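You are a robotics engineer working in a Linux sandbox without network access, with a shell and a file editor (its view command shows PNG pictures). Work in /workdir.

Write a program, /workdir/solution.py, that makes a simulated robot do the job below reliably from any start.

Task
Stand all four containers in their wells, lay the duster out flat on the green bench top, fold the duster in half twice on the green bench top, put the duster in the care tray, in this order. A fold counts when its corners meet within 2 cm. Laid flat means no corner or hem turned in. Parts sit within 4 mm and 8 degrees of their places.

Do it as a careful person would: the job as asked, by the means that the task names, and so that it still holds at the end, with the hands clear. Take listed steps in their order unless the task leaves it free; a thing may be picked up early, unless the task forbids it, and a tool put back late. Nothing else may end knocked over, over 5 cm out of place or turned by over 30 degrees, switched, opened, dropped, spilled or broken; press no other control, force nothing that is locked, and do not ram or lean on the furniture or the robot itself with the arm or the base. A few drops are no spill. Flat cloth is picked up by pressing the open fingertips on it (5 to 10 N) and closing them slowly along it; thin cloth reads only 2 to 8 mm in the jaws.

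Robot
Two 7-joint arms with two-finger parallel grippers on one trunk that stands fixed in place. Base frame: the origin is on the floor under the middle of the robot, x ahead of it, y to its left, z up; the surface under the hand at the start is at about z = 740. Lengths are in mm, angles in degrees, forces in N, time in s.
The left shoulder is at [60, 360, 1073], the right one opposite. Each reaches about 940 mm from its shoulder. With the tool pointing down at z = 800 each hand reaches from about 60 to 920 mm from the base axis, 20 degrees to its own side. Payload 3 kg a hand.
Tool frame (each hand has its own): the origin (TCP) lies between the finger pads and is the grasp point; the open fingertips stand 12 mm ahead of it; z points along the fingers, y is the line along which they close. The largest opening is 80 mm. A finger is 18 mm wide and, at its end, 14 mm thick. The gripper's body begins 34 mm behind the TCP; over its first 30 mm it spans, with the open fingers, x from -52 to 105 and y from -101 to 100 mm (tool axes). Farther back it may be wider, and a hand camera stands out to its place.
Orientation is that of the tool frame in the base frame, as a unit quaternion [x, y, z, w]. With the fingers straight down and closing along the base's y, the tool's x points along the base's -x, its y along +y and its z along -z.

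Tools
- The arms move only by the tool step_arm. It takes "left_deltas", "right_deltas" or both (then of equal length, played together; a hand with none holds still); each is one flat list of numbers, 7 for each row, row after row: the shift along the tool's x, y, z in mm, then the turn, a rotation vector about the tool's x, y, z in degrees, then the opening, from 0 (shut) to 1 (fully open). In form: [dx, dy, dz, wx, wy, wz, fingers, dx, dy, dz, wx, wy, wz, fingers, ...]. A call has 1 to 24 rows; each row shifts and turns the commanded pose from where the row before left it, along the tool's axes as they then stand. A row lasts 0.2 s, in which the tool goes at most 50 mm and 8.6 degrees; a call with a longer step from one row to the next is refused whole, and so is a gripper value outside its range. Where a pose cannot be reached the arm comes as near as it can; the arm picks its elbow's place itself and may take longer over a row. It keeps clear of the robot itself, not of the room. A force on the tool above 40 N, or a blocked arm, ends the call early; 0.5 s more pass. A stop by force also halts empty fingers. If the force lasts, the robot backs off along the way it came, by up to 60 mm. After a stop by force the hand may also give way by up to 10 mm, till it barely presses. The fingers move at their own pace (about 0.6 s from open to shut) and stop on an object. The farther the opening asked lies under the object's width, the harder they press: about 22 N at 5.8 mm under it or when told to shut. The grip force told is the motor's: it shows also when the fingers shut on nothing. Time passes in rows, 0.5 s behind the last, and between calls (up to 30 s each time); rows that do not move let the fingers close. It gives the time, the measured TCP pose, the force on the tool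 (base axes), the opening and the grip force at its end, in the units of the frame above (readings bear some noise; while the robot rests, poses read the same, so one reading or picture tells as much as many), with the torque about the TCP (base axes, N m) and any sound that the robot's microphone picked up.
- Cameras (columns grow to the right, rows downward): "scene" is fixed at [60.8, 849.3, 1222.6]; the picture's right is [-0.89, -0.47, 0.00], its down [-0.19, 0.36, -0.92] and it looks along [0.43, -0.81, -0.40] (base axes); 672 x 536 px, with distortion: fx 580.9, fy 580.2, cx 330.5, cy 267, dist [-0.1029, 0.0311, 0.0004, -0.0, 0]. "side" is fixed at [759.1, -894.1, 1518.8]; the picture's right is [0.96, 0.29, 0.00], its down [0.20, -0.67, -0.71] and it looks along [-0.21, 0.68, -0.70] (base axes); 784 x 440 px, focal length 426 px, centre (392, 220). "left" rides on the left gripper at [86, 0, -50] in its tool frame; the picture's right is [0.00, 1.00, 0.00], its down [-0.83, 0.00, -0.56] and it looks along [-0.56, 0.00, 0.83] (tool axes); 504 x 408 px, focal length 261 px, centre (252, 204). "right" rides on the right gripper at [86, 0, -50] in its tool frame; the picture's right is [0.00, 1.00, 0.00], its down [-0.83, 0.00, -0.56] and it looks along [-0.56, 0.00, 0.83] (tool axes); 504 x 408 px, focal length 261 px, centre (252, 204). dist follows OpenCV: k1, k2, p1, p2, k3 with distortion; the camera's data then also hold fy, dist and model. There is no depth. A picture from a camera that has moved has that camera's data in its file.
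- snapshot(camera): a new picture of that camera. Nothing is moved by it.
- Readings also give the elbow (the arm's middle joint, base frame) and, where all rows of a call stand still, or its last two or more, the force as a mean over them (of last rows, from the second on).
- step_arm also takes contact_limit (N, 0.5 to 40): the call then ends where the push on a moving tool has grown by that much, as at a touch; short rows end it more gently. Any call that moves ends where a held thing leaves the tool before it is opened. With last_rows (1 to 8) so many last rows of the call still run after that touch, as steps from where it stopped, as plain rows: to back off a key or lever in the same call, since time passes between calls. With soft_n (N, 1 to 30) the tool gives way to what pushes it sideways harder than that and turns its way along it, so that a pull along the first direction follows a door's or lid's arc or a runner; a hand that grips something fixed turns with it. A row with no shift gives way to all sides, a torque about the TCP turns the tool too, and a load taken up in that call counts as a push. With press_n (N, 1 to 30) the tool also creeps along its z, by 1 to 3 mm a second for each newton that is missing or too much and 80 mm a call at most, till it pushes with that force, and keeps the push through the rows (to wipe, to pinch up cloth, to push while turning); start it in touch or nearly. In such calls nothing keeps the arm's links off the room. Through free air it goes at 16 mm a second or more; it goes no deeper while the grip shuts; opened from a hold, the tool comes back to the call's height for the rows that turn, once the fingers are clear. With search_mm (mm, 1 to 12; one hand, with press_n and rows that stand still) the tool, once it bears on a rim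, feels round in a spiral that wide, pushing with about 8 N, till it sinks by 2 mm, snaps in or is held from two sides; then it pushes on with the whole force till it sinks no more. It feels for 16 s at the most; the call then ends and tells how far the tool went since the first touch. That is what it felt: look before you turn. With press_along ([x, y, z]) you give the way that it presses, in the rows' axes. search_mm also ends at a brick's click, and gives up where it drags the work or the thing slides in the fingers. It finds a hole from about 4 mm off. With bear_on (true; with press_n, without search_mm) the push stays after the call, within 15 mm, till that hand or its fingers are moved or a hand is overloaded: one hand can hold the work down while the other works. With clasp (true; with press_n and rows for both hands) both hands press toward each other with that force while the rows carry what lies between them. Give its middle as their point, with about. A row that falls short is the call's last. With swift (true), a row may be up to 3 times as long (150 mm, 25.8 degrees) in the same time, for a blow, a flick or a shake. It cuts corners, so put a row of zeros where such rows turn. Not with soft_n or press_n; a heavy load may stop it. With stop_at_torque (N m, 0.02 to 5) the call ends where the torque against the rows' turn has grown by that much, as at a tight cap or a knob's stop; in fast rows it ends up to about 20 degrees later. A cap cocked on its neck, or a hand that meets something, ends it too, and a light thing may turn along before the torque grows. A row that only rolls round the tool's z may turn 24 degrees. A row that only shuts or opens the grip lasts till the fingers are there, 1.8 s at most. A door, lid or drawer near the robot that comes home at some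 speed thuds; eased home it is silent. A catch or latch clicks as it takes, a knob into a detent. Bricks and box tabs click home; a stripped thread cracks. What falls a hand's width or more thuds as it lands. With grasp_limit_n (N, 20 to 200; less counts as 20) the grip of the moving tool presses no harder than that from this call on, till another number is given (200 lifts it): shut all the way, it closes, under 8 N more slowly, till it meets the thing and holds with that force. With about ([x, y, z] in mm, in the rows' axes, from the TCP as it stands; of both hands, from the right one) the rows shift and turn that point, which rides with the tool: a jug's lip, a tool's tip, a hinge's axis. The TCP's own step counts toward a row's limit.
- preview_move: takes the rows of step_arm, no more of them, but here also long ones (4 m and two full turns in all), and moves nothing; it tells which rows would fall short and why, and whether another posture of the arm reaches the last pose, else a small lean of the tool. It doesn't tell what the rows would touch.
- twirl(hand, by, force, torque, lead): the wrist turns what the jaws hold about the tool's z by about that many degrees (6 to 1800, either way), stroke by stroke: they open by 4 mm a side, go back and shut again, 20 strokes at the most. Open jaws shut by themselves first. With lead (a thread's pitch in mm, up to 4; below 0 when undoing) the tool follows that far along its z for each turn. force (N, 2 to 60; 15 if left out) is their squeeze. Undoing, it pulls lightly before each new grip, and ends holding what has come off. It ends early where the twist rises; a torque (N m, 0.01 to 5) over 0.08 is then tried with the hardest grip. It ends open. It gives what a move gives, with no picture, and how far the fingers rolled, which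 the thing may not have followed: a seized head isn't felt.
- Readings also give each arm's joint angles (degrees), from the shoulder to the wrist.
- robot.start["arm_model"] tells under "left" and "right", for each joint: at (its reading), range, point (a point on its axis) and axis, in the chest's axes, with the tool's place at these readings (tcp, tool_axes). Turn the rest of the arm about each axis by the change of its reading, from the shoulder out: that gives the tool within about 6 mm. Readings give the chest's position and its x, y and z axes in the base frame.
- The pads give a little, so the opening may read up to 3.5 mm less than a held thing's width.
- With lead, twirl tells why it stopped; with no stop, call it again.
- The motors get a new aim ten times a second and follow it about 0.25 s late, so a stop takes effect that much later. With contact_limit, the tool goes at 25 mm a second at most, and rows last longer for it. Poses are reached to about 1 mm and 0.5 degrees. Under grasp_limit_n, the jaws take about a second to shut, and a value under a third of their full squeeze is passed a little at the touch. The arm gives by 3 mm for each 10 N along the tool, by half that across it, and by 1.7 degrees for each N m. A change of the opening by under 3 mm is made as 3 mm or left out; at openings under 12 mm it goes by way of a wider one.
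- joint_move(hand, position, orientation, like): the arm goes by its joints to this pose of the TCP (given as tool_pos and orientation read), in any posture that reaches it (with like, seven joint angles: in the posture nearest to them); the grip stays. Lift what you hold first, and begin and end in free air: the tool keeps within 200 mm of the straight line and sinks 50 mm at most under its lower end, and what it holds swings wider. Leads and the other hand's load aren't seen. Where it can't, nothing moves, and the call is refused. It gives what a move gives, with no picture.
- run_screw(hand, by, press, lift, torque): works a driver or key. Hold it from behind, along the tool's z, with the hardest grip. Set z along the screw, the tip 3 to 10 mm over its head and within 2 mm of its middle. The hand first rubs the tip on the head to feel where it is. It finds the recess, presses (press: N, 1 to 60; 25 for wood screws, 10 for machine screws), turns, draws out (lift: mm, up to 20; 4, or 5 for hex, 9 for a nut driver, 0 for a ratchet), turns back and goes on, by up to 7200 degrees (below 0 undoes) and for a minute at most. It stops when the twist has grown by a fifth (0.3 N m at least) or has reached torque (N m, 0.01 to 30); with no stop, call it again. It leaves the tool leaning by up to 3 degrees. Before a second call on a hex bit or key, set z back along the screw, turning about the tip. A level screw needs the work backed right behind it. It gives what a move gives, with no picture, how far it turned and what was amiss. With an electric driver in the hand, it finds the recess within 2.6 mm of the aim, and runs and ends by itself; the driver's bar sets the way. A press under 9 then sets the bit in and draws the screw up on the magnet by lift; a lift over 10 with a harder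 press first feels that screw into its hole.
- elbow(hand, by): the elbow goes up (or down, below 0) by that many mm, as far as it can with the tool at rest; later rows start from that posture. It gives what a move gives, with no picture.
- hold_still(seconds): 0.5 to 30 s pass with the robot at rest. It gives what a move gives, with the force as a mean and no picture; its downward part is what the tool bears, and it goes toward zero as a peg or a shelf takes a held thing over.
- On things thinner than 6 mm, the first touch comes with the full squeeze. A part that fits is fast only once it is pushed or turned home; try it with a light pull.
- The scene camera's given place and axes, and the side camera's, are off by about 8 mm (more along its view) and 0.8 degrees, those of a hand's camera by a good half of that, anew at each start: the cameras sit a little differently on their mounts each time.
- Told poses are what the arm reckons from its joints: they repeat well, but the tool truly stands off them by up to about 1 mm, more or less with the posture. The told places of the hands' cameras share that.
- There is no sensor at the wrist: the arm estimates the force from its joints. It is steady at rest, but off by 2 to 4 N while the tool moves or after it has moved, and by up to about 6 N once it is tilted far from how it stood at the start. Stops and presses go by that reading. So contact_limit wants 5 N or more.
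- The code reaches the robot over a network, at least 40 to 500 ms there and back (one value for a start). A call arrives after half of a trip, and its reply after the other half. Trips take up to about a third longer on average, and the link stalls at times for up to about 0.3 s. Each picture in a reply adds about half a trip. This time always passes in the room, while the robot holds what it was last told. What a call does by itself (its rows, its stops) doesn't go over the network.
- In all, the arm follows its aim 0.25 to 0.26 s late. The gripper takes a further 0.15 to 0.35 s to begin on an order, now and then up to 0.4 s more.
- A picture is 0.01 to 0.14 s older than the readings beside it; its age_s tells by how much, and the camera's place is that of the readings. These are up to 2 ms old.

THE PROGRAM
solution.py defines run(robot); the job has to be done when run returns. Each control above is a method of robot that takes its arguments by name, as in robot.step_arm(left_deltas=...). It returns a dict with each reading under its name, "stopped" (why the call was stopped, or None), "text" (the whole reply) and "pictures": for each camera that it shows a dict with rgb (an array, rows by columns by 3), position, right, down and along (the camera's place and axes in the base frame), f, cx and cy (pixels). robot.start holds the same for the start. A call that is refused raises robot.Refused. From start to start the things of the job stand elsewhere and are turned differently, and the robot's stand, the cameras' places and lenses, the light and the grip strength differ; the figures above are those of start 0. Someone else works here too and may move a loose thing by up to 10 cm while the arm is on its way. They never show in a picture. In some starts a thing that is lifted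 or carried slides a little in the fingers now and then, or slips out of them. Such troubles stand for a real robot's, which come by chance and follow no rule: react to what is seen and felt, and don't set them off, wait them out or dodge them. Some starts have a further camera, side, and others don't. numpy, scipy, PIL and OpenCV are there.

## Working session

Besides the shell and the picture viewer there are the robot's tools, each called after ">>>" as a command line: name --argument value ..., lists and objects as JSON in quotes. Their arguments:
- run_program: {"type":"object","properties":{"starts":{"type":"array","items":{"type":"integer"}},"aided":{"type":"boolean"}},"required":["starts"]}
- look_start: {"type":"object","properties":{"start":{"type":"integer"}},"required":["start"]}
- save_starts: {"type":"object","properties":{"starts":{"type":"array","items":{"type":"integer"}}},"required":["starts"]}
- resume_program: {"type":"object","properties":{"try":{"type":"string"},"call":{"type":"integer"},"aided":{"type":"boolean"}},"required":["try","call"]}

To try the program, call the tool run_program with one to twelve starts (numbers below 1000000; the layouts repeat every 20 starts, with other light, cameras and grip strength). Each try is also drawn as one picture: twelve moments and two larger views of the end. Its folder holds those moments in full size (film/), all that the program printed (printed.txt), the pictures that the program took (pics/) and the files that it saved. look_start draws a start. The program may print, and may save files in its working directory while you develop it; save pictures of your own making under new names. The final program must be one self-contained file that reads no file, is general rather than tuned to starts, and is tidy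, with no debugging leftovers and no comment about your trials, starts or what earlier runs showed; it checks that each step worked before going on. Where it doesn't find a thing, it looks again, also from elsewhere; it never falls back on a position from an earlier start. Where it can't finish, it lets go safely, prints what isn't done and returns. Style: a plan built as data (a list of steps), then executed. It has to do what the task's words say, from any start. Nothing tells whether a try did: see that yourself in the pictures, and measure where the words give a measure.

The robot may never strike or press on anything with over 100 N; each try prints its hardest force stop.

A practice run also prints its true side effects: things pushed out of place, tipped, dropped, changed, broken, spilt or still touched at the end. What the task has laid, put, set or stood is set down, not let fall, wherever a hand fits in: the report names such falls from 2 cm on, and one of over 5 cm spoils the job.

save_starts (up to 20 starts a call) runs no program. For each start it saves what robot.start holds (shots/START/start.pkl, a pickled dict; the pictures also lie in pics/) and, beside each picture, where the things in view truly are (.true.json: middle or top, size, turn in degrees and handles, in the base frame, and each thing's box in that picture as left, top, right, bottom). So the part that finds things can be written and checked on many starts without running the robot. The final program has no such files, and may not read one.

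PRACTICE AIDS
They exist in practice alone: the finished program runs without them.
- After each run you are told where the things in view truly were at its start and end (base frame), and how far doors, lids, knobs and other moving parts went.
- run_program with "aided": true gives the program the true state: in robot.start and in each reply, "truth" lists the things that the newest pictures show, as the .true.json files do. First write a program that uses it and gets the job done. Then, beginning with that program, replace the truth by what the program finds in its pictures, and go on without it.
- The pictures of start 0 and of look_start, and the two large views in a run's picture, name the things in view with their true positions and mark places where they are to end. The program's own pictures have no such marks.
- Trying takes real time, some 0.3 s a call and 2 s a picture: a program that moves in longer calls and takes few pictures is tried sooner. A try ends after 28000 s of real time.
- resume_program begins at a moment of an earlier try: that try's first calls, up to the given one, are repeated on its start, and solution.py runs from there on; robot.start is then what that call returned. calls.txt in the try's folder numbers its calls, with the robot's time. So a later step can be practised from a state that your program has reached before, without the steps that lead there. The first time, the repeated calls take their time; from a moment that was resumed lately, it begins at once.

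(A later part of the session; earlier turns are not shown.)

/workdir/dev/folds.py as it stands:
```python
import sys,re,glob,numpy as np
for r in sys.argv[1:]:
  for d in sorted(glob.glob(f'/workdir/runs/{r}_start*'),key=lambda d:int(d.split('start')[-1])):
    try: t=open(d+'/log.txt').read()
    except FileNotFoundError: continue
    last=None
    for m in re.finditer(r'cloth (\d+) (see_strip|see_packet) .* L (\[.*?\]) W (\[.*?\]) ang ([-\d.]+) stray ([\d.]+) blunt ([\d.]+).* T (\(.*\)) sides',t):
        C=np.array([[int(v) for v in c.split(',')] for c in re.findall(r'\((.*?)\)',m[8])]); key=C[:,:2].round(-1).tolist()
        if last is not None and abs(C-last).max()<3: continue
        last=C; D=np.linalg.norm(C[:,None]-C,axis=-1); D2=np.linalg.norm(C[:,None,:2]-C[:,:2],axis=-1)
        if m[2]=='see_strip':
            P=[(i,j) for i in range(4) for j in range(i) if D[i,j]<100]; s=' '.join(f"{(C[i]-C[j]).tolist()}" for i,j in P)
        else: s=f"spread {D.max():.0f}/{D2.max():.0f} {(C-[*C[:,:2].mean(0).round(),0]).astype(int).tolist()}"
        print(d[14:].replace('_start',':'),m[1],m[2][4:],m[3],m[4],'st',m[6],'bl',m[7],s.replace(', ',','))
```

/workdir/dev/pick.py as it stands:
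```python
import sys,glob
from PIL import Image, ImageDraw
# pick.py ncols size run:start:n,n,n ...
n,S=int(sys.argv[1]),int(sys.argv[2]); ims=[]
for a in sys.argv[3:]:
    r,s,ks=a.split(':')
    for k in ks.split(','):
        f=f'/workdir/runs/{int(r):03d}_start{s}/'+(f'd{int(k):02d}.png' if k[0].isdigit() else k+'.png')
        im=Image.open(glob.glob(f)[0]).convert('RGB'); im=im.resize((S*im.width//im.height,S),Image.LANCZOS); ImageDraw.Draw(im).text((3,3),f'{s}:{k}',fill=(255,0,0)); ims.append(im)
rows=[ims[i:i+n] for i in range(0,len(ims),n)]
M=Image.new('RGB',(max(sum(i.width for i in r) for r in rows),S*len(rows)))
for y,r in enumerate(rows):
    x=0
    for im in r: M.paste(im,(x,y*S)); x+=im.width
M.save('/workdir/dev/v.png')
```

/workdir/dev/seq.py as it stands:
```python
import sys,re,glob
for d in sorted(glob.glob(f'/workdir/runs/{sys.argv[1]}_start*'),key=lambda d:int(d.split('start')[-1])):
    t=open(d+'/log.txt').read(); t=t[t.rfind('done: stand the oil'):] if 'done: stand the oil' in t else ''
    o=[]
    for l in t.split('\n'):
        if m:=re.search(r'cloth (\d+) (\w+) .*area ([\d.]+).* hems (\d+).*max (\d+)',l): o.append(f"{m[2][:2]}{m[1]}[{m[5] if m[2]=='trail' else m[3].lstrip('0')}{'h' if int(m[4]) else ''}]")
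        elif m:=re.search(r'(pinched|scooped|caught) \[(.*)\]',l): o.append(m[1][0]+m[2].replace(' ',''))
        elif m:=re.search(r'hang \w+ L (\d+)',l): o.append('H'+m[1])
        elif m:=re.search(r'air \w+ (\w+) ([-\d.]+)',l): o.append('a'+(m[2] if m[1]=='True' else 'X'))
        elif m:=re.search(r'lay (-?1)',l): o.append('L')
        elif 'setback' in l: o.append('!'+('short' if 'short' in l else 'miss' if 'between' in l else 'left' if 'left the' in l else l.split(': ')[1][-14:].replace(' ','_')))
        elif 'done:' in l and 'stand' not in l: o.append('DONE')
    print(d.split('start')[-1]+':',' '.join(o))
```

>>> run_program --starts '[80,81,82,83,84,85,86,87,88,89,90,91]' --aided true

```text
start 80: the program ran to its end; ended at 1042 s after 499 calls; force stops 0; side effects: none; picture: runs/091_start80/film.png
truly, at the start (base frame, mm): light oil bottle middle [456.0, 219.0, 790.0], turned 82.0 degrees; metal polish pot middle [644.0, 215.0, 766.0], turned 172.0 degrees; grease tub middle [714.0, 143.0, 770.0], turned -115.0 degrees; wax stick middle [619.0, 290.0, 771.0], turned -155.0 degrees; duster middle [683.0, -21.0, 762.0], its own corners [[680.0, -34.0, 741.0], [673.0, 83.0, 741.0], [684.0, 33.0, 828.0], [671.0, -164.0, 743.0]], 22% lying open; green bench top top [660.0, -35.0, 740.0], turned 90.0 degrees; care tray top [554.0, -350.0, 748.0], turned 90.0 degrees; care tray middle [585.0, -350.0, 754.0], turned -90.0 degrees; light switch rocker middle [934.0, 250.0, 1193.0], turned to 7.0 degrees (shut -7.0, open 7.0)
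truly, at the end (base frame, mm): light oil bottle middle [700.0, -264.0, 798.0], turned 157.0 degrees; metal polish pot middle [700.0, -325.0, 774.0], turned -127.0 degrees; grease tub middle [700.0, -389.0, 778.0], turned -40.0 degrees; wax stick middle [701.0, -439.0, 779.0], turned -94.0 degrees; duster middle [546.0, -356.0, 752.0], its own corners [[473.0, -433.0, 756.0], [475.0, -432.0, 754.0], [480.0, -428.0, 749.0], [492.0, -419.0, 768.0]], 27% lying open; green bench top top [660.0, -35.0, 740.0], turned 90.0 degrees; care tray top [554.0, -350.0, 748.0], turned 90.0 degrees; care tray middle [585.0, -350.0, 754.0], turned -90.0 degrees
truly, parts that move: light switch rocker turns from -7 (shut) to 7 (open) degrees: 7 at the start, 7 to 7 on the way, 7 at the end; door lever turns from 0 (shut) to 40 (open) degrees: -0 at the start, -0 to -0 on the way, -0 at the end
last done: check the wells and take the hands; setbacks 1; end 1042s real 1781s cpu 42

start 81: the program ran to its end; ended at 823 s after 415 calls; force stops 0; side effects: none; picture: runs/091_start81/film.png
truly, at the start (base frame, mm): light oil bottle middle [851.0, -31.0, 790.0], turned 176.0 degrees; metal polish pot middle [637.0, 99.0, 766.0], turned 54.0 degrees; grease tub middle [544.0, 158.0, 770.0], turned -142.0 degrees; wax stick middle [774.0, 178.0, 771.0], turned 126.0 degrees; duster middle [619.0, -190.0, 760.0], its own corners [[599.0, -209.0, 741.0], [644.0, -82.0, 760.0], [607.0, -130.0, 815.0], [544.0, -329.0, 741.0]], 28% lying open; green bench top top [710.0, -185.0, 740.0], turned 90.0 degrees; care tray top [604.0, -500.0, 748.0], turned 90.0 degrees; light switch rocker middle [983.0, 100.0, 1193.0], turned to 7.0 degrees (shut -7.0,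 open 7.0); care tray middle [635.0, -500.0, 754.0], turned -90.0 degrees
truly, at the end (base frame, mm): light oil bottle middle [751.0, -415.0, 798.0], turned -92.0 degrees; metal polish pot middle [751.0, -476.0, 774.0], turned 113.0 degrees; grease tub middle [751.0, -539.0, 778.0], turned -65.0 degrees; wax stick middle [751.0, -591.0, 779.0], turned -174.0 degrees; duster middle [601.0, -500.0, 752.0], its own corners [[528.0, -577.0, 752.0], [534.0, -578.0, 751.0], [538.0, -574.0, 749.0], [533.0, -579.0, 754.0]], 27% lying open; green bench top top [710.0, -185.0, 740.0], turned 90.0 degrees; care tray top [604.0, -500.0, 748.0], turned 90.0 degrees; care tray middle [635.0, -500.0, 754.0], turned -90.0 degrees
truly, parts that move: light switch rocker turns from -7 (shut) to 7 (open) degrees: 7 at the start, 7 to 7 on the way, 7 at the end; door lever turns from 0 (shut) to 40 (open) degrees: -0 at the start, -0 to -0 on the way, -0 at the end
last done: check the wells and take the hands; setbacks 3; end 823s real 1214s cpu 36

start 82: the program ran to its end; ended at 1176 s after 611 calls; force stops 1, the hardest at 40 N; side effects: none; picture: runs/091_start82/film.png
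truly, at the start (base frame, mm): light oil bottle middle [724.0, 92.0, 790.0], turned 89.0 degrees; metal polish pot middle [738.0, 249.0, 766.0], turned 177.0 degrees; grease tub middle [628.0, 368.0, 770.0], turned -148.0 degrees; wax stick middle [849.0, 319.0, 771.0], turned 95.0 degrees; duster middle [623.0, -22.0, 762.0], its own corners [[635.0, -32.0, 741.0], [619.0, 79.0, 759.0], [557.0, -14.0, 764.0], [560.0, -130.0, 741.0]], 25% lying open; green bench top top [710.0, -85.0, 740.0], turned 90.0 degrees; care tray top [604.0, -400.0, 748.0], turned 90.0 degrees; care tray middle [635.0, -400.0, 754.0], turned -90.0 degrees
truly, at the end (base frame, mm): light oil bottle middle [752.0, -314.0, 798.0], turned 133.0 degrees; metal polish pot middle [752.0, -377.0, 774.0], turned -124.0 degrees; grease tub middle [752.0, -439.0, 778.0], turned -73.0 degrees; wax stick middle [751.0, -490.0, 779.0], turned -15.0 degrees; duster middle [598.0, -403.0, 752.0], its own corners [[529.0, -479.0, 749.0], [542.0, -483.0, 757.0], [530.0, -482.0, 757.0], [532.0, -481.0, 750.0]], 26% lying open; green bench top top [710.0, -85.0, 740.0], turned 90.0 degrees; care tray top [604.0, -400.0, 748.0], turned 90.0 degrees; care tray middle [635.0, -400.0, 754.0], turned -90.0 degrees
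truly, parts that move: light switch rocker turns from -7 (shut) to 7 (open) degrees: 7 at the start, 7 to 7 on the way, 7 at the end; door lever turns from 0 (shut) to 40 (open) degrees: -0 at the start, -0 to -0 on the way, -0 at the end
last done: check the wells and take the hands; setbacks 2; end 1176s real 2090s cpu 46

start 83: the program ran to its end; ended at 575 s after 290 calls; force stops 0; side effects: none; picture: runs/091_start83/film.png
truly, at the start (base frame, mm): light oil bottle middle [431.0, 213.0, 790.0], turned 125.0 degrees; metal polish pot middle [564.0, 245.0, 766.0], turned 54.0 degrees; grease tub middle [511.0, 173.0, 770.0], turned 51.0 degrees; wax stick middle [492.0, 292.0, 771.0], turned 92.0 degrees; duster middle [537.0, -42.0, 763.0], its own corners [[534.0, -47.0, 741.0], [531.0, 65.0, 741.0], [566.0, -42.0, 794.0], [541.0, -186.0, 741.0]], 20% lying open; green bench top top [610.0, -35.0, 740.0], turned 90.0 degrees; care tray top [504.0, -350.0, 748.0], turned 90.0 degrees; light switch rocker middle [883.0, 250.0, 1193.0], turned to 7.0 degrees (shut -7.0, open 7.0); care tray middle [535.0, -350.0, 754.0], turned -90.0 degrees
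truly, at the end (base frame, mm): light oil bottle middle [653.0, -267.0, 798.0], turned -176.0 degrees; metal polish pot middle [651.0, -329.0, 774.0], turned -157.0 degrees; grease tub middle [651.0, -391.0, 778.0], turned -10.0 degrees; wax stick middle [652.0, -441.0, 779.0], turned -133.0 degrees; duster middle [501.0, -352.0, 753.0], its own corners [[444.0, -427.0, 749.0], [432.0, -431.0, 755.0], [427.0, -431.0, 753.0], [439.0, -431.0, 751.0]], 27% lying open; green bench top top [610.0, -35.0, 740.0], turned 90.0 degrees; care tray top [504.0, -351.0, 748.0], turned 90.0 degrees; care tray middle [535.0, -351.0, 754.0], turned -90.0 degrees
truly, parts that move: light switch rocker turns from -7 (shut) to 7 (open) degrees: 7 at the start, 7 to 7 on the way, 7 at the end; door lever turns from 0 (shut) to 40 (open) degrees: -0 at the start, -0 to -0 on the way, -0 at the end
last done: check the wells and take the hands; setbacks 0; end 575s real 778s cpu 22

start 84: the program ran to its end; ended at 1056 s after 520 calls; force stops 0; side effects: none; picture: runs/091_start84/film.png
truly, at the start (base frame, mm): light oil bottle middle [764.0, 28.0, 790.0], turned -125.0 degrees; metal polish pot middle [679.0, 310.0, 766.0], turned -30.0 degrees; grease tub middle [585.0, 169.0, 770.0], turned 25.0 degrees; wax stick middle [575.0, 346.0, 771.0], turned -132.0 degrees; duster middle [690.0, -43.0, 760.0], its own corners [[676.0, -68.0, 741.0], [673.0, 65.0, 742.0], [662.0, -49.0, 817.0], [657.0, -174.0, 741.0]], 23% lying open; green bench top top [660.0, -35.0, 740.0], turned 90.0 degrees; care tray top [554.0, -350.0, 748.0], turned 90.0 degrees; care tray middle [585.0, -350.0, 754.0], turned -90.0 degrees
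truly, at the end (base frame, mm): light oil bottle middle [700.0, -265.0, 798.0], turned -66.0 degrees; metal polish pot middle [701.0, -326.0, 774.0], turned 30.0 degrees; grease tub middle [701.0, -389.0, 778.0], turned 100.0 degrees; wax stick middle [701.0, -441.0, 779.0], turned 29.0 degrees; duster middle [549.0, -351.0, 752.0], its own corners [[482.0, -426.0, 749.0], [488.0, -431.0, 756.0], [480.0, -430.0, 752.0], [481.0, -429.0, 751.0]], 26% lying open; green bench top top [660.0, -35.0, 740.0], turned 90.0 degrees; care tray top [554.0, -350.0, 748.0], turned 90.0 degrees; care tray middle [585.0, -350.0, 754.0], turned -90.0 degrees
truly, parts that move: light switch rocker turns from -7 (shut) to 7 (open) degrees: 7 at the start, 7 to 7 on the way, 7 at the end
last done: check the wells and take the hands; setbacks 5; end 1056s real 1797s cpu 43

start 85: the program ran to its end; ended at 1451 s after 598 calls; force stops 0; side effects: none; picture: runs/091_start85/film.png
truly, at the start (base frame, mm): light oil bottle middle [650.0, 103.0, 790.0], turned 170.0 degrees; metal polish pot middle [525.0, 107.0, 766.0], turned 38.0 degrees; grease tub middle [454.0, 193.0, 770.0], turned -146.0 degrees; wax stick middle [626.0, 253.0, 771.0], turned 136.0 degrees; duster middle [581.0, -127.0, 760.0], its own corners [[589.0, -156.0, 741.0], [545.0, -22.0, 756.0], [478.0, -142.0, 755.0], [600.0, -272.0, 741.0]], 29% lying open; green bench top top [610.0, -85.0, 740.0], turned 90.0 degrees; care tray top [504.0, -400.0, 748.0], turned 90.0 degrees; light switch rocker middle [883.0, 200.0, 1193.0], turned to 7.0 degrees (shut -7.0, open 7.0); care tray middle [535.0, -400.0, 754.0], turned -90.0 degrees
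truly, at the end (base frame, mm): light oil bottle middle [651.0, -314.0, 798.0], turned -130.0 degrees; metal polish pot middle [652.0, -376.0, 774.0], turned 98.0 degrees; grease tub middle [651.0, -439.0, 778.0], turned -87.0 degrees; wax stick middle [652.0, -491.0, 779.0], turned -164.0 degrees; duster middle [500.0, -408.0, 752.0], its own corners [[437.0, -484.0, 754.0], [432.0, -480.0, 749.0], [429.0, -482.0, 751.0], [430.0, -485.0, 752.0]], 26% lying open; green bench top top [610.0, -85.0, 740.0], turned 90.0 degrees; care tray top [504.0, -400.0, 748.0], turned 90.0 degrees; care tray middle [535.0, -400.0, 754.0], turned -90.0 degrees
truly, parts that move: light switch rocker turns from -7 (shut) to 7 (open) degrees: 7 at the start, 7 to 7 on the way, 7 at the end; door lever turns from 0 (shut) to 40 (open) degrees: -0 at the start, -0 to -0 on the way, -0 at the end
last done: check the wells and take the hands; setbacks 1; end 1451s real 2516s cpu 42

start 86: the program ran to its end; ended at 1162 s after 587 calls; force stops 3, the hardest at 46 N; side effects: none; picture: runs/091_start86/film.png
truly, at the start (base frame, mm): light oil bottle middle [471.0, 353.0, 790.0], turned -15.0 degrees; metal polish pot middle [719.0, 236.0, 766.0], turned 93.0 degrees; grease tub middle [542.0, 301.0, 770.0], turned 130.0 degrees; wax stick middle [667.0, 89.0, 771.0], turned 21.0 degrees; duster middle [531.0, -43.0, 762.0], its own corners [[536.0, -38.0, 741.0], [556.0, 53.0, 742.0], [479.0, 22.0, 797.0], [476.0, -145.0, 741.0]], 25% lying open; green bench top top [560.0, -35.0, 740.0], turned 90.0 degrees; care tray top [454.0, -350.0, 748.0], turned 90.0 degrees; light switch rocker middle [834.0, 250.0, 1193.0], turned to 7.0 degrees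 (shut -7.0, open 7.0); care tray middle [485.0, -350.0, 754.0], turned -90.0 degrees; door lever middle [872.0, 611.0, 1021.0], turned to -0.0 degrees (shut 0.0, open 40.0)
truly, at the end (base frame, mm): light oil bottle middle [598.0, -264.0, 798.0], turned 45.0 degrees; metal polish pot middle [600.0, -327.0, 774.0], turned 142.0 degrees; grease tub middle [600.0, -387.0, 778.0], turned -4.0 degrees; wax stick middle [598.0, -439.0, 779.0], turned -117.0 degrees; duster middle [442.0, -352.0, 752.0], its own corners [[371.0, -430.0, 752.0], [375.0, -431.0, 751.0], [377.0, -429.0, 749.0], [377.0, -432.0, 754.0]], 26% lying open; green bench top top [560.0, -35.0, 740.0], turned 90.0 degrees; care tray top [452.0, -350.0, 748.0], turned 90.0 degrees; care tray middle [483.0, -350.0, 754.0], turned -90.0 degrees
truly, parts that move: light switch rocker turns from -7 (shut) to 7 (open) degrees: 7 at the start, 7 to 7 on the way, 7 at the end; door lever turns from 0 (shut) to 40 (open) degrees: -0 at the start, -0 to -0 on the way, -0 at the end
last done: check the wells and take the hands; setbacks 3; end 1162s real 2129s cpu 48

start 87: the program ran to its end; ended at 697 s after 362 calls; force stops 0; side effects: none; picture: runs/091_start87/film.png
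truly, at the start (base frame, mm): light oil bottle middle [576.0, 304.0, 790.0], turned 157.0 degrees; metal polish pot middle [477.0, 134.0, 766.0], turned -112.0 degrees; grease tub middle [718.0, 325.0, 770.0], turned 40.0 degrees; wax stick middle [462.0, 318.0, 771.0], turned 144.0 degrees; duster middle [722.0, 7.0, 760.0], its own corners [[716.0, -11.0, 741.0], [654.0, 100.0, 761.0], [659.0, -18.0, 784.0], [776.0, -125.0, 741.0]], 25% lying open; green bench top top [660.0, -35.0, 740.0], turned 90.0 degrees; care tray top [554.0, -350.0, 748.0], turned 90.0 degrees; care tray middle [585.0, -350.0, 754.0], turned -90.0 degrees; light switch rocker middle [933.0, 250.0, 1193.0], turned to 7.0 degrees (shut -7.0, open 7.0)
truly, at the end (base frame, mm): light oil bottle middle [700.0, -265.0, 798.0], turned 45.0 degrees; metal polish pot middle [701.0, -326.0, 774.0], turned -52.0 degrees; grease tub middle [701.0, -389.0, 778.0], turned 70.0 degrees; wax stick middle [701.0, -440.0, 779.0], turned -157.0 degrees; duster middle [545.0, -360.0, 752.0], its own corners [[477.0, -432.0, 749.0], [478.0, -432.0, 754.0], [471.0, -434.0, 752.0], [473.0, -435.0, 751.0]], 27% lying open; green bench top top [660.0, -35.0, 740.0], turned 90.0 degrees; care tray top [554.0, -350.0, 748.0], turned 90.0 degrees; care tray middle [585.0, -350.0, 754.0], turned -90.0 degrees
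truly, parts that move: light switch rocker turns from -7 (shut) to 7 (open) degrees: 7 at the start, 7 to 7 on the way, 7 at the end; door lever turns from 0 (shut) to 40 (open) degrees: -0 at the start, -0 to -0 on the way, -0 at the end
last done: check the wells and take the hands; setbacks 3; end 697s real 1047s cpu 33

start 88: the program ran to its end; ended at 1385 s after 695 calls; force stops 0; side effects: ca cloth is still touched; picture: runs/091_start88/film.png
truly, at the start (base frame, mm): light oil bottle middle [502.0, 114.0, 790.0], turned -48.0 degrees; metal polish pot middle [508.0, 230.0, 766.0], turned 151.0 degrees; grease tub middle [682.0, 308.0, 770.0], turned -42.0 degrees; wax stick middle [722.0, 165.0, 771.0], turned -157.0 degrees; duster middle [681.0, -52.0, 761.0], its own corners [[685.0, -46.0, 741.0], [701.0, 64.0, 762.0], [615.0, -30.0, 765.0], [614.0, -166.0, 741.0]], 25% lying open; green bench top top [710.0, -35.0, 740.0], turned 90.0 degrees; care tray top [604.0, -350.0, 748.0], turned 90.0 degrees; care tray middle [635.0, -350.0, 754.0], turned -90.0 degrees; light switch rocker middle [984.0, 250.0, 1193.0], turned to 7.0 degrees (shut -7.0, open 7.0)
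truly, at the end (base frame, mm): light oil bottle middle [752.0, -265.0, 798.0], turned 16.0 degrees; metal polish pot middle [750.0, -327.0, 774.0], turned -59.0 degrees; grease tub middle [751.0, -389.0, 778.0], turned 133.0 degrees; wax stick middle [751.0, -441.0, 779.0], turned -51.0 degrees; duster middle [590.0, -1.0, 1169.0], its own corners [[579.0, -26.0, 1095.0], [547.0, -7.0, 1361.0], [568.0, -93.0, 1110.0], [651.0, 5.0, 964.0]], 17% lying open; green bench top top [710.0, -35.0, 740.0], turned 90.0 degrees; care tray top [604.0, -350.0, 748.0], turned 90.0 degrees
truly, parts that move: light switch rocker turns from -7 (shut) to 7 (open) degrees: 7 at the start, 7 to 7 on the way, 7 at the end; door lever turns from 0 (shut) to 40 (open) degrees: -0 at the start, -0 to -0 on the way, -0 at the end
TIME
last done: fold the duster in half again; setbacks 3; end 1384s real 2601s cpu 56

start 89: the program ran to its end; ended at 1504 s after 712 calls; force stops 0; side effects: ca cloth is still touched; picture: runs/091_start89/film.png
truly, at the start (base frame, mm): light oil bottle middle [607.0, 134.0, 790.0], turned 134.0 degrees; metal polish pot middle [459.0, 112.0, 766.0], turned -66.0 degrees; grease tub middle [557.0, 300.0, 770.0], turned 41.0 degrees; wax stick middle [574.0, 221.0, 771.0], turned 73.0 degrees; duster middle [534.0, -99.0, 764.0], its own corners [[530.0, -96.0, 741.0], [477.0, 2.0, 760.0], [475.0, -70.0, 821.0], [551.0, -222.0, 741.0]], 24% lying open; green bench top top [610.0, -85.0, 740.0], turned 90.0 degrees; care tray top [504.0, -400.0, 748.0], turned 90.0 degrees; care tray middle [535.0, -400.0, 754.0], turned -90.0 degrees
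truly, at the end (base frame, mm): light oil bottle middle [651.0, -314.0, 798.0], turned -159.0 degrees; metal polish pot middle [651.0, -377.0, 774.0], turned -6.0 degrees; grease tub middle [652.0, -439.0, 778.0], turned 62.0 degrees; wax stick middle [651.0, -490.0, 779.0], turned 128.0 degrees; duster middle [516.0, -1.0, 746.0], its own corners [[596.0, -153.0, 741.0], [604.0, 155.0, 741.0], [371.0, 157.0, 742.0], [371.0, -161.0, 741.0]], 78% lying open; care tray top [504.0, -400.0, 748.0], turned 90.0 degrees; care tray middle [535.0, -400.0, 754.0], turned -90.0 degrees
truly, parts that move: door lever turns from 0 (shut) to 40 (open) degrees: -0 at the start, -0 to -0 on the way, -0 at the end; light switch rocker turns from -7 (shut) to 7 (open) degrees: 7 at the start, 7 to 7 on the way, 7 at the end
TIME
last done: fold the duster in half again; setbacks 6; end 1504s real 2610s cpu 56

start 90: the program ran to its end; ended at 687 s after 346 calls; force stops 0; side effects: none; picture: runs/091_start90/film.png
truly, at the start (base frame, mm): light oil bottle middle [566.0, 318.0, 790.0], turned 95.0 degrees; metal polish pot middle [846.0, 338.0, 766.0], turned 124.0 degrees; grease tub middle [640.0, 208.0, 770.0], turned -62.0 degrees; wax stick middle [588.0, 207.0, 771.0], turned 99.0 degrees; duster middle [719.0, -20.0, 766.0], its own corners [[724.0, -31.0, 741.0], [698.0, 58.0, 741.0], [686.0, 34.0, 830.0], [701.0, -147.0, 741.0]], 22% lying open; green bench top top [760.0, -35.0, 740.0], turned 90.0 degrees; care tray top [654.0, -350.0, 748.0], turned 90.0 degrees; care tray middle [685.0, -350.0, 754.0], turned -90.0 degrees
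truly, at the end (base frame, mm): light oil bottle middle [801.0, -265.0, 798.0], turned 155.0 degrees; metal polish pot middle [801.0, -327.0, 774.0], turned 169.0 degrees; grease tub middle [801.0, -389.0, 778.0], turned -2.0 degrees; wax stick middle [801.0, -441.0, 779.0], turned 39.0 degrees; duster middle [651.0, -352.0, 753.0], its own corners [[587.0, -429.0, 757.0], [584.0, -427.0, 755.0], [575.0, -427.0, 750.0], [580.0, -424.0, 749.0]], 26% lying open; green bench top top [760.0, -35.0, 740.0], turned 90.0 degrees; care tray top [654.0, -350.0, 748.0], turned 90.0 degrees
truly, parts that move: light switch rocker turns from -7 (shut) to 7 (open) degrees: 7 at the start, 7 to 7 on the way, 7 at the end; door lever turns from 0 (shut) to 40 (open) degrees: -0 at the start, -0 to -0 on the way, -0 at the end
last done: check the wells and take the hands; setbacks 0; end 687s real 978s cpu 27

start 91: the program ran to its end; ended at 820 s after 406 calls; force stops 0; side effects: none; picture: runs/091_start91/film.png
truly, at the start (base frame, mm): light oil bottle middle [458.0, 221.0, 790.0], turned 30.0 degrees; metal polish pot middle [669.0, 98.0, 766.0], turned 154.0 degrees; grease tub middle [362.0, 103.0, 770.0], turned 163.0 degrees; wax stick middle [516.0, 335.0, 771.0], turned 111.0 degrees; duster middle [474.0, -82.0, 761.0], its own corners [[478.0, -98.0, 741.0], [426.0, 14.0, 745.0], [416.0, -124.0, 751.0], [545.0, -225.0, 741.0]], 27% lying open; green bench top top [510.0, -85.0, 740.0], turned 90.0 degrees; care tray top [404.0, -400.0, 748.0], turned 90.0 degrees; light switch rocker middle [784.0, 200.0, 1193.0], turned to 7.0 degrees (shut -7.0, open 7.0); care tray middle [435.0, -400.0, 754.0], turned -90.0 degrees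; door lever middle [822.0, 561.0, 1021.0], turned to -0.0 degrees (shut 0.0, open 40.0)
truly, at the end (base frame, mm): light oil bottle middle [548.0, -316.0, 798.0], turned 43.0 degrees; metal polish pot middle [549.0, -377.0, 774.0], turned -131.0 degrees; grease tub middle [549.0, -440.0, 778.0], turned -122.0 degrees; wax stick middle [549.0, -491.0, 779.0], turned -129.0 degrees; duster middle [384.0, -400.0, 752.0], its own corners [[338.0, -484.0, 755.0], [321.0, -480.0, 749.0], [323.0, -483.0, 752.0], [317.0, -483.0, 754.0]], 27% lying open; green bench top top [510.0, -85.0, 740.0], turned 90.0 degrees; care tray top [402.0, -400.0, 748.0], turned 90.0 degrees; care tray middle [433.0, -401.0, 754.0], turned -90.0 degrees; door lever middle [822.0, 561.0, 1021.0], turned to -0.0 degrees (shut 0.0, open 40.0)
truly, parts that move: light switch rocker turns from -7 (shut) to 7 (open) degrees: 7 at the start, 7 to 7 on the way, 7 at the end; door lever turns from 0 (shut) to 40 (open) degrees: -0 at the start, -0 to -0 on the way, -0 at the end
last done: check the wells and take the hands; setbacks 2; end 820s real 1327s cpu 33
```

```bash
cd /workdir; python3 dev/seq.py 091; python3 dev/f3.py 091; grep -h "setback" runs/091*/log.txt | cut -c1-150
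```

```text
80: fl1[.23] p4.8 H320 a2.6 H373 H376 aX H375 aX H369 a2.4 L fl2[.47] p2.4 H365 a1.9 H358 H357 aX H354 a2.4 L fl3[.51h] p3.4,4.1 L fl4[.47] p2.4 H332 a1.9 H381 H380 a1.9 L fl5[.78h] p2.6,2.6 L fl6[.99h] DONE fo7[.99h] p2.6,2.6 se8[.51h] DONE se9[.51h] se10[.51h] s2.9,2.4 fo11[.27] fo12[.24] se13[.25] DONE se14[.25] se15[.25] se16[.25] s5.5 se17[.25] DONE DONE
81: fl2[.28] p3.0 H328 a1.9 H367 H366 aX H367 a2.4 L fl3[.51] p4.1 H350 a1.9 H363 H325 a1.9 L fl4[.72h] p3.0,3.0 L fl5[.99h] DONE fo6[.99h] p3.0,3.0 se7[.51h] DONE se8[.51h] se9[.50h] s3.8,2.7 fo10[.27] fo11[.39] se12[.26] DONE se13[.26] se14[.26] se15[.25] s6.2 se16[.26] DONE DONE
82: fl1[.26] p3.7 H280 a2.0 H360 H354 aX H354 a2.1 L fl2[.45] p3.2 H350 a2.6 H356 H363 aX H362 a2.5 L fl3[.27] p4.0 H344 a2.6 H359 H358 aX H361 a2.3 L fl4[.48h] p3.9 H328 a1.9 H362 H363 aX H364 a2.4 L fl5[.65h] p2.9,2.5 L fl6[.97h] fl7[.97h] p2.7,2.7 L fl8[.99h] DONE fo9[.99h] p2.7,2.7 se10[.51h] DONE se11[.51h] se12[.51h] s3.6,2.5 fo13[.30] fo14[.29] se15[.25] DONE se16[.25] se17[.25] se18[.25] s5.8 se19[.25] DONE DONE
83: fl1[.21] p4.3 H322 a2.0 H368 H365 a2.0 L fl2[.69h] p2.7,2.7 L fl3[.98h] DONE fo4[.98h] p2.7,2.5 se5[.50h] DONE se6[.50h] se7[.50h] s2.7,2.5 fo8[.25] fo9[.24] se10[.25] DONE se11[.26] se12[.26] se13[.25] s5.5 se14[.26] DONE DONE
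84: fl2[.23] p2.5 H320 a2.0 H353 H344 a2.2 L fl3[.37] p2.5 H357 a2.0 H383 H384 a2.0 L fl4[.74h] !miss fl5[.71h] p3.1,3.1 L fl6[.97h] p3.1,3.1 L fl7[.99h] DONE fo8[.99h] p3.1,3.1 se9[.51h] DONE se10[.51h] se11[.51h] s4.5,2.8 fo12[.39] fo13[.25] se14[.25] DONE se15[.25] se16[.25] se17[.26] se18[.26] se19[.26] se20[.26] !ot_be_lined_up se21[.26] se22[.26] se23[.26] s6.2 se24[.25] DONE DONE
85: fl1[.27] p3.0 H277 a2.5 H359 H359 a2.0 L fl2[.67h] p2.5,2.5 L fl3[.99h] DONE fo4[.98h] p2.8,2.8 se5[.51h] !folded_in_half fl6[.51h] p4.8,6.2 L fl7[.50h] p6.8,6.5 L fl8[.43h] p3.0 H263 a2.0 H402 H403 aX H403 a2.0 L fl9[.42] p3.5 H333 a2.5 H334 a1.8 H370 H377 a1.8 L fl10[.51h] fl11[.51h] p2.5,3.5 L fl12[.59] p2.5 H365 a2.0 H371 H374 aX H373 aX H376 a2.5 L fl13[.51h] p3.2,2.8 L fl14[.72h] fl15[.72h] p2.5,3.0 L fl16[.98h] DONE fo17[.98h] p2.5,2.5 se18[.51h] DONE se19[.51h] se20[.50h] s3.2,2.8 fo21[.35] fo22[.26] se23[.26] DONE se24[.26] se25[.26] se26[.26] s6.0 se27[.25] DONE DONE
86: fl1[.25] !miss fl2[.25] p6.8 H219 a2.8 H334 a1.9 H372 H359 aX H354 a2.4 L fl3[.58h] !ide_the_duster fl4[.57h] fl5[.59h] fl6[.59h] p3.3 H356 a1.8 H371 H341 a2.7 L fl7[.59h] fl8[.59h] fl9[.60h] p2.8 H368 a2.8 H381 H377 a2.9 L fl10[.59h] p2.9,2.8 L fl11[.74h] p3.0,2.9 L fl12[.99h] DONE fo13[.99h] p2.8,2.8 se14[.51h] DONE se15[.51h] se16[.50h] s2.8,2.5 fo17[.28] fo18[.28] se19[.25] DONE se20[.25] se21[.25] se22[.25] s5.4 se23[.25] DONE DONE
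87: fl2[.26] p2.5 H344 a1.9 H360 H354 a2.2 L fl3[.52h] p2.8,2.8 L fl4[.98h] DONE fo5[.98h] p3.1,2.8 se6[.50h] DONE se7[.51h] se8[.50h] s3.1,2.5 fo9[.38] fo10[.39] se11[.25] DONE se12[.25] se13[.25] se14[.25] s5.6 se15[.25] DONE DONE
88: fl2[.24] fl3[.25] p8.1 H250 a3.5 H351 H352 a2.3 L fl4[.48h] p4.1 H302 a2.6 H358 H367 a2.0 L fl5[.62h] p2.9,3.2 L fl6[.99h] DONE fo7[.99h] p2.9,3.2 se8[.50h] DONE se9[.50h] se10[.51h] s3.5,3.2 fo11[.27] fo12[.28] se13[.26] DONE se14[.26] se15[.26] se16[.26] s6.4 se17[.26] !folded_in_four fl18[.27] p4.6 H251 a2.9 H262 a3.5 H250 a2.9 H272 a2.3 H282 a2.9 H285 a2.9 H262 a2.6 H281 a2.9 H270 aX H271 a2.0 L fl19[.50] p2.9 H333 a2.0 H351 H329 aX H328 aX H343 a2.6 L fl20[.49h] p3.2 H324 a1.7 H376
89: fl2[.24] p2.8 H340 a1.9 H378 H372 aX H371 a2.2 L fl3[.51h] p4.7,2.8 L fl4[.90h] p2.8,2.5 L fl5[.99h] DONE fo6[.99h] p2.8,2.8 se7[.50h] !folded_in_half fl8[.50h] p3.4 H269 aX H268 a2.5 H370 H378 aX H377 a2.5 L fl9[.50h] p2.5 H347 a1.9 H344 H363 a1.9 L fl10[.70h] p2.5,2.8 L fl11[.99h] DONE fo12[.99h] p2.8,2.8 se13[.51h] DONE se14[.51h] se15[.51h] s2.8,2.5 fo16[.29] fo17[.30] se18[.26] DONE se19[.26] se20[.26] se21[.26] s6.2 se22[.26] !folded_in_four fl23[.28] p2.5 H246 a1.9 H379 H361 aX H360 a2.5 L fl24[.58h] fl25[.58h] p3.1,2.8 L fl26[.91h] p2.8,2.5 L
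90: fl1[.23] p3.8 H213 a2.1 H388 H390 aX H389 a2.5 L fl2[.55h] p2.9,2.9 L fl3[.97h] p2.9,3.0 L fl4[.95h] fl5[.98h] DONE fo6[.98h] p2.9,3.0 se7[.51h] DONE se8[.51h] se9[.50h] s3.2,2.9 fo10[.28] fo11[.31] se12[.25] DONE se13[.25] se14[.25] se15[.25] s5.9 se16[.25] DONE DONE
91: fl1[.27] p9.5 H187 a2.0 H325 a2.0 H376 H365 a2.9 L fl2[.61h] fl3[.60h] p2.9,2.9 L fl4[.98h] DONE fo5[.98h] p3.1,3.1 se6[.50h] DONE se7[.50h] se8[.50h] s2.9,2.9 fo9[.28] fo10[.30] se11[.25] DONE se12[.25] se13[.25] se14[.25] s5.5 se15[.26] DONE DONE
091:80 drag [20. 15.] over [15. 17.] ang 3 -> -1.0 L [153.7 165.5] top-bot [-6. -6. 12.] x [ -4   0 -18   2] spread 28
091:81 drag [13.  8.] over [17. 18.] ang 3 -> -0.3 L [156.7 163.7] top-bot [ 3. -2.  2.] x [-2  0  0  4] spread 6
091:82 drag [18.  7.] over [20. 14.] ang 3 -> 4.6 L [155.2 160.9] top-bot [-6. -1.  8.] x [ -7   0  -4 -15] spread 18
091:83 drag [12. 11.] over [20. 14.] ang 1 -> 7.8 L [157.6 162.3] top-bot [14. -2.  3.] x [-3  0 10 14] spread 17
091:84 drag [13. 10.] over [20. 16.] ang 2 -> -0.2 L [155.9 162.4] top-bot [-2. -2.  4.] x [ 0 -1  1 -6] spread 10
091:85 drag [10. 20.] over [18. 15.] ang -4 -> -5.0 L [156.5 160.8] top-bot [0. 1. 3.] x [-6  0 -7  1] spread 8
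091:86 drag [5. 7.] over [16. 17.] ang -0 -> -0.5 L [157.2 162.9] top-bot [ 1. -2.  3.] x [-2  0 -2  2] spread 6
091:87 drag [17. 10.] over [17. 13.] ang 2 -> 2.5 L [156.4 162.2] top-bot [ 0. -4.  8.] x [-4  0 -5  1] spread 10
091:88 drag [1. 5.] over [17. 14.] ang -1 -> -0.6 L [157.6 161.2] top-bot [-10.   2.   4.] x [ -4   0 -12 -11] spread 12
091:89 drag [12.  1.] over [23. 17.] ang 4 -> 3.2 L [156.1 167.9] top-bot [2. 6. 6.] x [-10   0   7 -14] spread 21
091:90 drag [4. 4.] over [16. 16.] ang -0 -> -0.6 L [157.7 161.2] top-bot [-9. -0.  3.] x [ -3   0 -11 -10] spread 11
091:91 drag [21. 12.] over [16. 18.] ang 3 -> 2.0 L [152.9 166.7] top-bot [-4. -2.  3.] x [  0  -3   5 -17] spread 22
[0] [ 0.1  -2.66] sd 5.993353191342801 max 15.046336584076625 raw sd 6.020797289396148
[0, 1] [ 0.05  0.16 -3.52] sd 5.954698929747121 max 14.793003011237417 raw sd 6.020797289396148
[0, 2] [  0.07   1.19 -23.73] sd 5.411287670052216 max 12.320249840491037 raw sd 6.020797289396148
[0, 1, 2, 3] [ -0.14   0.59   1.83   0.61 -47.76] sd 4.951536310811562 max 10.747667448482126 raw sd 6.020797289396148
  164 #96 == setback in 'stand the grease tub in its well': the fingers missed the grease tub
  118 #75 == setback in 'stand the grease tub in its well': stopped in row 5 (right hand): the held thing left the tool; the commanded pose is now the
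  270 #161 == setback in 'stand the oil bottle in its well': stopped in row 4 (right hand): the held thing left the tool; the commanded pose is now th
  300 #177 == setback in 'stand the oil bottle in its well': stopped in row 5 (right hand): the held thing left the tool; the commanded pose is now th
   48 #35 == setback in 'stand the wax stick in its well': stopped in row 5 (left hand): the held thing left the tool; the commanded pose is now the m
  277 #162 == setback in 'stand the polish pot in its well': stopped in row 4 (left hand): the force on the tool passed its limit at 40 N (the reading
   74 #52 == setback in 'stand the wax stick in its well': stopped in row 4 (right hand): the held thing left the tool; the commanded pose is now the 
  114 #71 == setback in 'stand the wax stick in its well': the right hand fell short of [554. -63. 820.]
  169 #94 == setback in 'stand the wax stick in its well': stopped in row 17 (left hand): the held thing left the tool; the commanded pose is now the 
  683 #366 == setback in 'lay the duster flat': the duster is not between the fingers
  983 #487 == setback in 'put the duster in the tray': the folded duster could not be lined up
  473 #218 == setback in 'fold the duster in half': the duster is not neatly folded in half
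  100 #65 == setback in 'stand the wax stick in its well': stopped in row 2 (right hand): the force on the tool passed its limit at 46 N (the readings
  422 #251 == setback in 'lay the duster flat': the duster is not between the fingers
  579 #336 == setback in 'lay the duster flat': there is no room to slide the duster
  204 #136 == setback in 'stand the oil bottle in its well': stopped in row 4 (left hand): the held thing left the tool; the commanded pose is now the
  223 #147 == setback in 'stand the oil bottle in its well': the oil bottle is not where it was
  312 #189 == setback in 'stand the oil bottle in its well': stopped in row 4 (right hand): the held thing left the tool; the commanded pose is now th
  160 #102 == setback in 'stand the grease tub in its well': the grease tub clings to the fingers
  204 #123 == setback in 'stand the grease tub in its well': the grease tub is not in sight
  884 #436 == setback in 'put the duster in the tray': the duster is not neatly folded in four
   51 #36 == setback in 'stand the wax stick in its well': stopped in row 5 (right hand): the held thing left the tool; the commanded pose is now the 
  123 #74 == setback in 'stand the wax stick in its well': stopped in row 5 (right hand): the held thing left the tool; the commanded pose is now the 
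  277 #159 == setback in 'stand the grease tub in its well': stopped in row 9 (left hand): the held thing left the tool; the commanded pose is now the
  476 #255 == setback in 'stand the oil bottle in its well': the oil bottle did not go into its well
  769 #391 == setback in 'fold the duster in half': the duster is not neatly folded in half
 1278 #614 == setback in 'put the duster in the tray': the duster is not neatly folded in four
   53 #37 == setback in 'stand the wax stick in its well': stopped in row 5 (left hand): the held thing left the tool; the commanded pose is now the m
  330 #187 == setback in 'stand the oil bottle in its well': stopped in row 5 (right hand): the held thing left the tool; the commanded pose is now th
```

```bash
cd /workdir; python3 dev/folds.py 091 | grep -E "^091:(80|91|89|88|85|84) " | cut -c1-170; for s in 91 80 89; do grep "fold_again" runs/091_start$s/log.txt | head -1 | sed 's/whole.* T/T/' | cut -c1-150; done; python3 dev/pick.py 4 400 91:91:8,9,11,15 91:80:10,11,13,17 91:88:16,17 91:85:5 91:89:7
```

```text
091:80 8 strip [159.4 158.1] [319.3 316.2] st 2.3 bl 4.0 [1,-3,-5] [3,-3,-1]
091:80 10 strip [321.4 317. ] [158.9 157.8] st 3.1 bl 4.2 [-4,0,-4] [-3,-3,-3]
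091:80 13 packet [153.7 165.5] [160.2 157.9] st 1.3 bl 3.2 spread 28/25 [[7,4,10],[5,4,5],[1,2,2],[-13,-11,20]]
091:80 16 packet [160.8 157.2] [164.  156.3] st 1.6 bl 4.8 spread 27/24 [[-4,6,8],[-4,5,5],[-2,2,1],[11,-13,19]]
091:80 17 packet [159.5 156.3] [160.6 158.8] st 1.3 bl 3.7 spread 26/24 [[-7,-5,16],[-5,-4,14],[0,0,9],[12,9,28]]
091:84 9 strip [159.6 158.8] [319.  315.5] st 2.0 bl 2.8 [-3,0,3] [-1,-1,2]
091:84 11 strip [317.7 319.1] [159.1 158.6] st 3.2 bl 2.2 [-1,3,3] [0,0,2]
091:84 14 packet [155.9 162.4] [159.  160.9] st 1.7 bl 4.5 spread 10/7 [[1,0,1],[-5,-2,9],[2,0,4],[0,1,3]]
091:84 17 packet [160.2 161.6] [161.6 156.1] st 2.9 bl 5.3 spread 11/8 [[1,1,1],[-3,-5,9],[1,2,4],[0,1,3]]
091:84 18 packet [160.4 161.5] [162.2 156.6] st 2.8 bl 5.3 spread 10/9 [[1,1,1],[-2,-6,8],[1,2,4],[0,1,3]]
091:84 19 packet [160.7 161.2] [162.1 157. ] st 2.4 bl 5.1 spread 10/8 [[1,1,1],[-1,-6,8],[0,2,4],[0,1,2]]
091:84 20 packet [160.9 161.4] [162.2 157.2] st 2.3 bl 5.4 spread 10/9 [[1,1,1],[-1,-6,8],[1,3,4],[0,1,2]]
091:84 21 packet [161.5 160.9] [162.2 157.1] st 1.9 bl 5.5 spread 11/9 [[1,2,1],[0,-6,8],[1,3,4],[0,1,2]]
091:84 23 packet [160.9 161.5] [162.4 157.3] st 2.3 bl 5.5 spread 11/9 [[1,2,1],[-1,-6,8],[0,3,4],[0,1,2]]
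091:84 24 packet [155.7 157.5] [164.  160.2] st 1.3 bl 6.5 spread 10/8 [[-1,3,9],[5,-2,16],[-3,-1,12],[-2,0,11]]
091:85 5 strip [159.1 159.2] [324.7 314.5] st 2.4 bl 4.8 [0,6,2] [2,-7,-1]
091:85 18 strip [158.8 159.4] [320.  314.1] st 2.6 bl 3.6 [-2,5,3] [-2,4,4]
091:85 20 strip [314. 319.] [158.6 159.1] st 2.3 bl 3.4 [5,2,3] [3,3,4]
091:85 23 packet [156.5 160.8] [160.9 161.1] st 1.4 bl 4.9 spread 8/8 [[-4,0,6],[-3,-2,1],[3,0,3],[4,0,4]]
091:85 26 packet [159.1 160.9] [161.5 157.9] st 1.7 bl 4.1 spread 9/9 [[0,-5,5],[2,-2,0],[0,3,2],[-1,4,3]]
091:85 27 packet [156.3 157.8] [162.4 158.6] st 1.8 bl 4.6 spread 9/8 [[5,-1,14],[0,3,9],[-3,1,11],[-2,-2,12]]
091:88 8 strip [158.1 158.9] [320.3 314.7] st 2.7 bl 3.6 [3,-4,-2] [-1,4,2]
091:88 10 strip [318.3 319.9] [157.4 158.6] st 2.3 bl 2.8 [-3,-2,-3] [4,1,2]
091:88 13 packet [157.6 161.2] [160.6 163.1] st 1.8 bl 5.1 spread 12/12 [[-4,2,5],[-5,0,6],[3,-2,1],[7,-1,3]]
091:88 16 packet [159.  162.7] [161.9 158.5] st 1.9 bl 6.4 spread 13/13 [[-2,-5,5],[0,-6,6],[2,3,1],[1,7,3]]
091:88 17 packet [156.3 157.8] [167.5 161.4] st 1.7 bl 10.5 spread 14/14 [[4,-5,12],[5,-3,14],[-2,5,9],[-8,2,11]]
091:89 7 strip [160.4 156.2] [314.4 317.6] st 8.2 bl 14.2 [6,-3,-3] [1,2,1]
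091:89 13 strip [159.6 158.7] [322.8 314.7] st 3.2 bl 5.9 [1,6,-1] [0,7,0]
091:89 15 strip [317.6 323.8] [158.  158.5] st 3.6 bl 5.9 [6,-1,-1] [7,0,0]
091:89 18 packet [156.1 167.9] [159.4 163.3] st 3.5 bl 7.8 spread 21/21 [[11,4,6],[-6,-2,2],[4,-5,1],[-10,2,8]]
091:89 21 packet [160.7 162.7] [168.9 156.6] st 4.5 bl 8.2 spread 20/20 [[-3,11,6],[2,-6,2],[5,4,1],[-3,-9,8]]
091:89 22 packet [166.5 156. ] [165.5 162.8] st 3.6 bl 10.0 spread 22/22 [[-13,-4,17],[6,2,10],[-3,7,9],[9,-7,17]]
091:91 6 strip [158.6 158. ] [318.9 315.7] st 2.3 bl 3.5 [0,0,2] [-2,-3,2]
091:91 8 strip [319.1 318.5] [158.2 157.6] st 2.4 bl 3.3 [0,0,1] [-2,2,3]
091:91 11 packet [152.9 166.7] [158.4 158.2] st 1.1 bl 3.7 spread 22/22 [[-13,0,6],[4,-1,2],[1,2,3],[9,-2,5]]
091:91 14 packet [158.8 157.1] [166.3 153.7] st 3.0 bl 4.2 spread 22/22 [[-1,-14,3],[2,4,-1],[-1,0,-1],[2,8,1]]
091:91 15 packet [161.4 157. ] [158.8 162.1] st 2.7 bl 4.5 spread 21/21 [[13,-2,15],[-4,2,9],[-2,-1,12],[-8,-1,14]]
  719 #363 cloth 9 fold_again T (435,70,95) (521,92,2) (517,95,2) (431,60,112) sides [129.   5. 144.  20.] max 146 open 0.3 top 112
  932 #456 cloth 11 fold_again T (586,60,114) (668,99,7) (665,97,2) (585,48,85) sides [140.   6. 125.  31.] max 142 open 0.28 top 114
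 1179 #574 cloth 16 fold_again T (534,66,109) (618,87,3) (629,85,1) (534,71,90) sides [137.  11. 131.  20.] max 145 open 0.3 top 109
```

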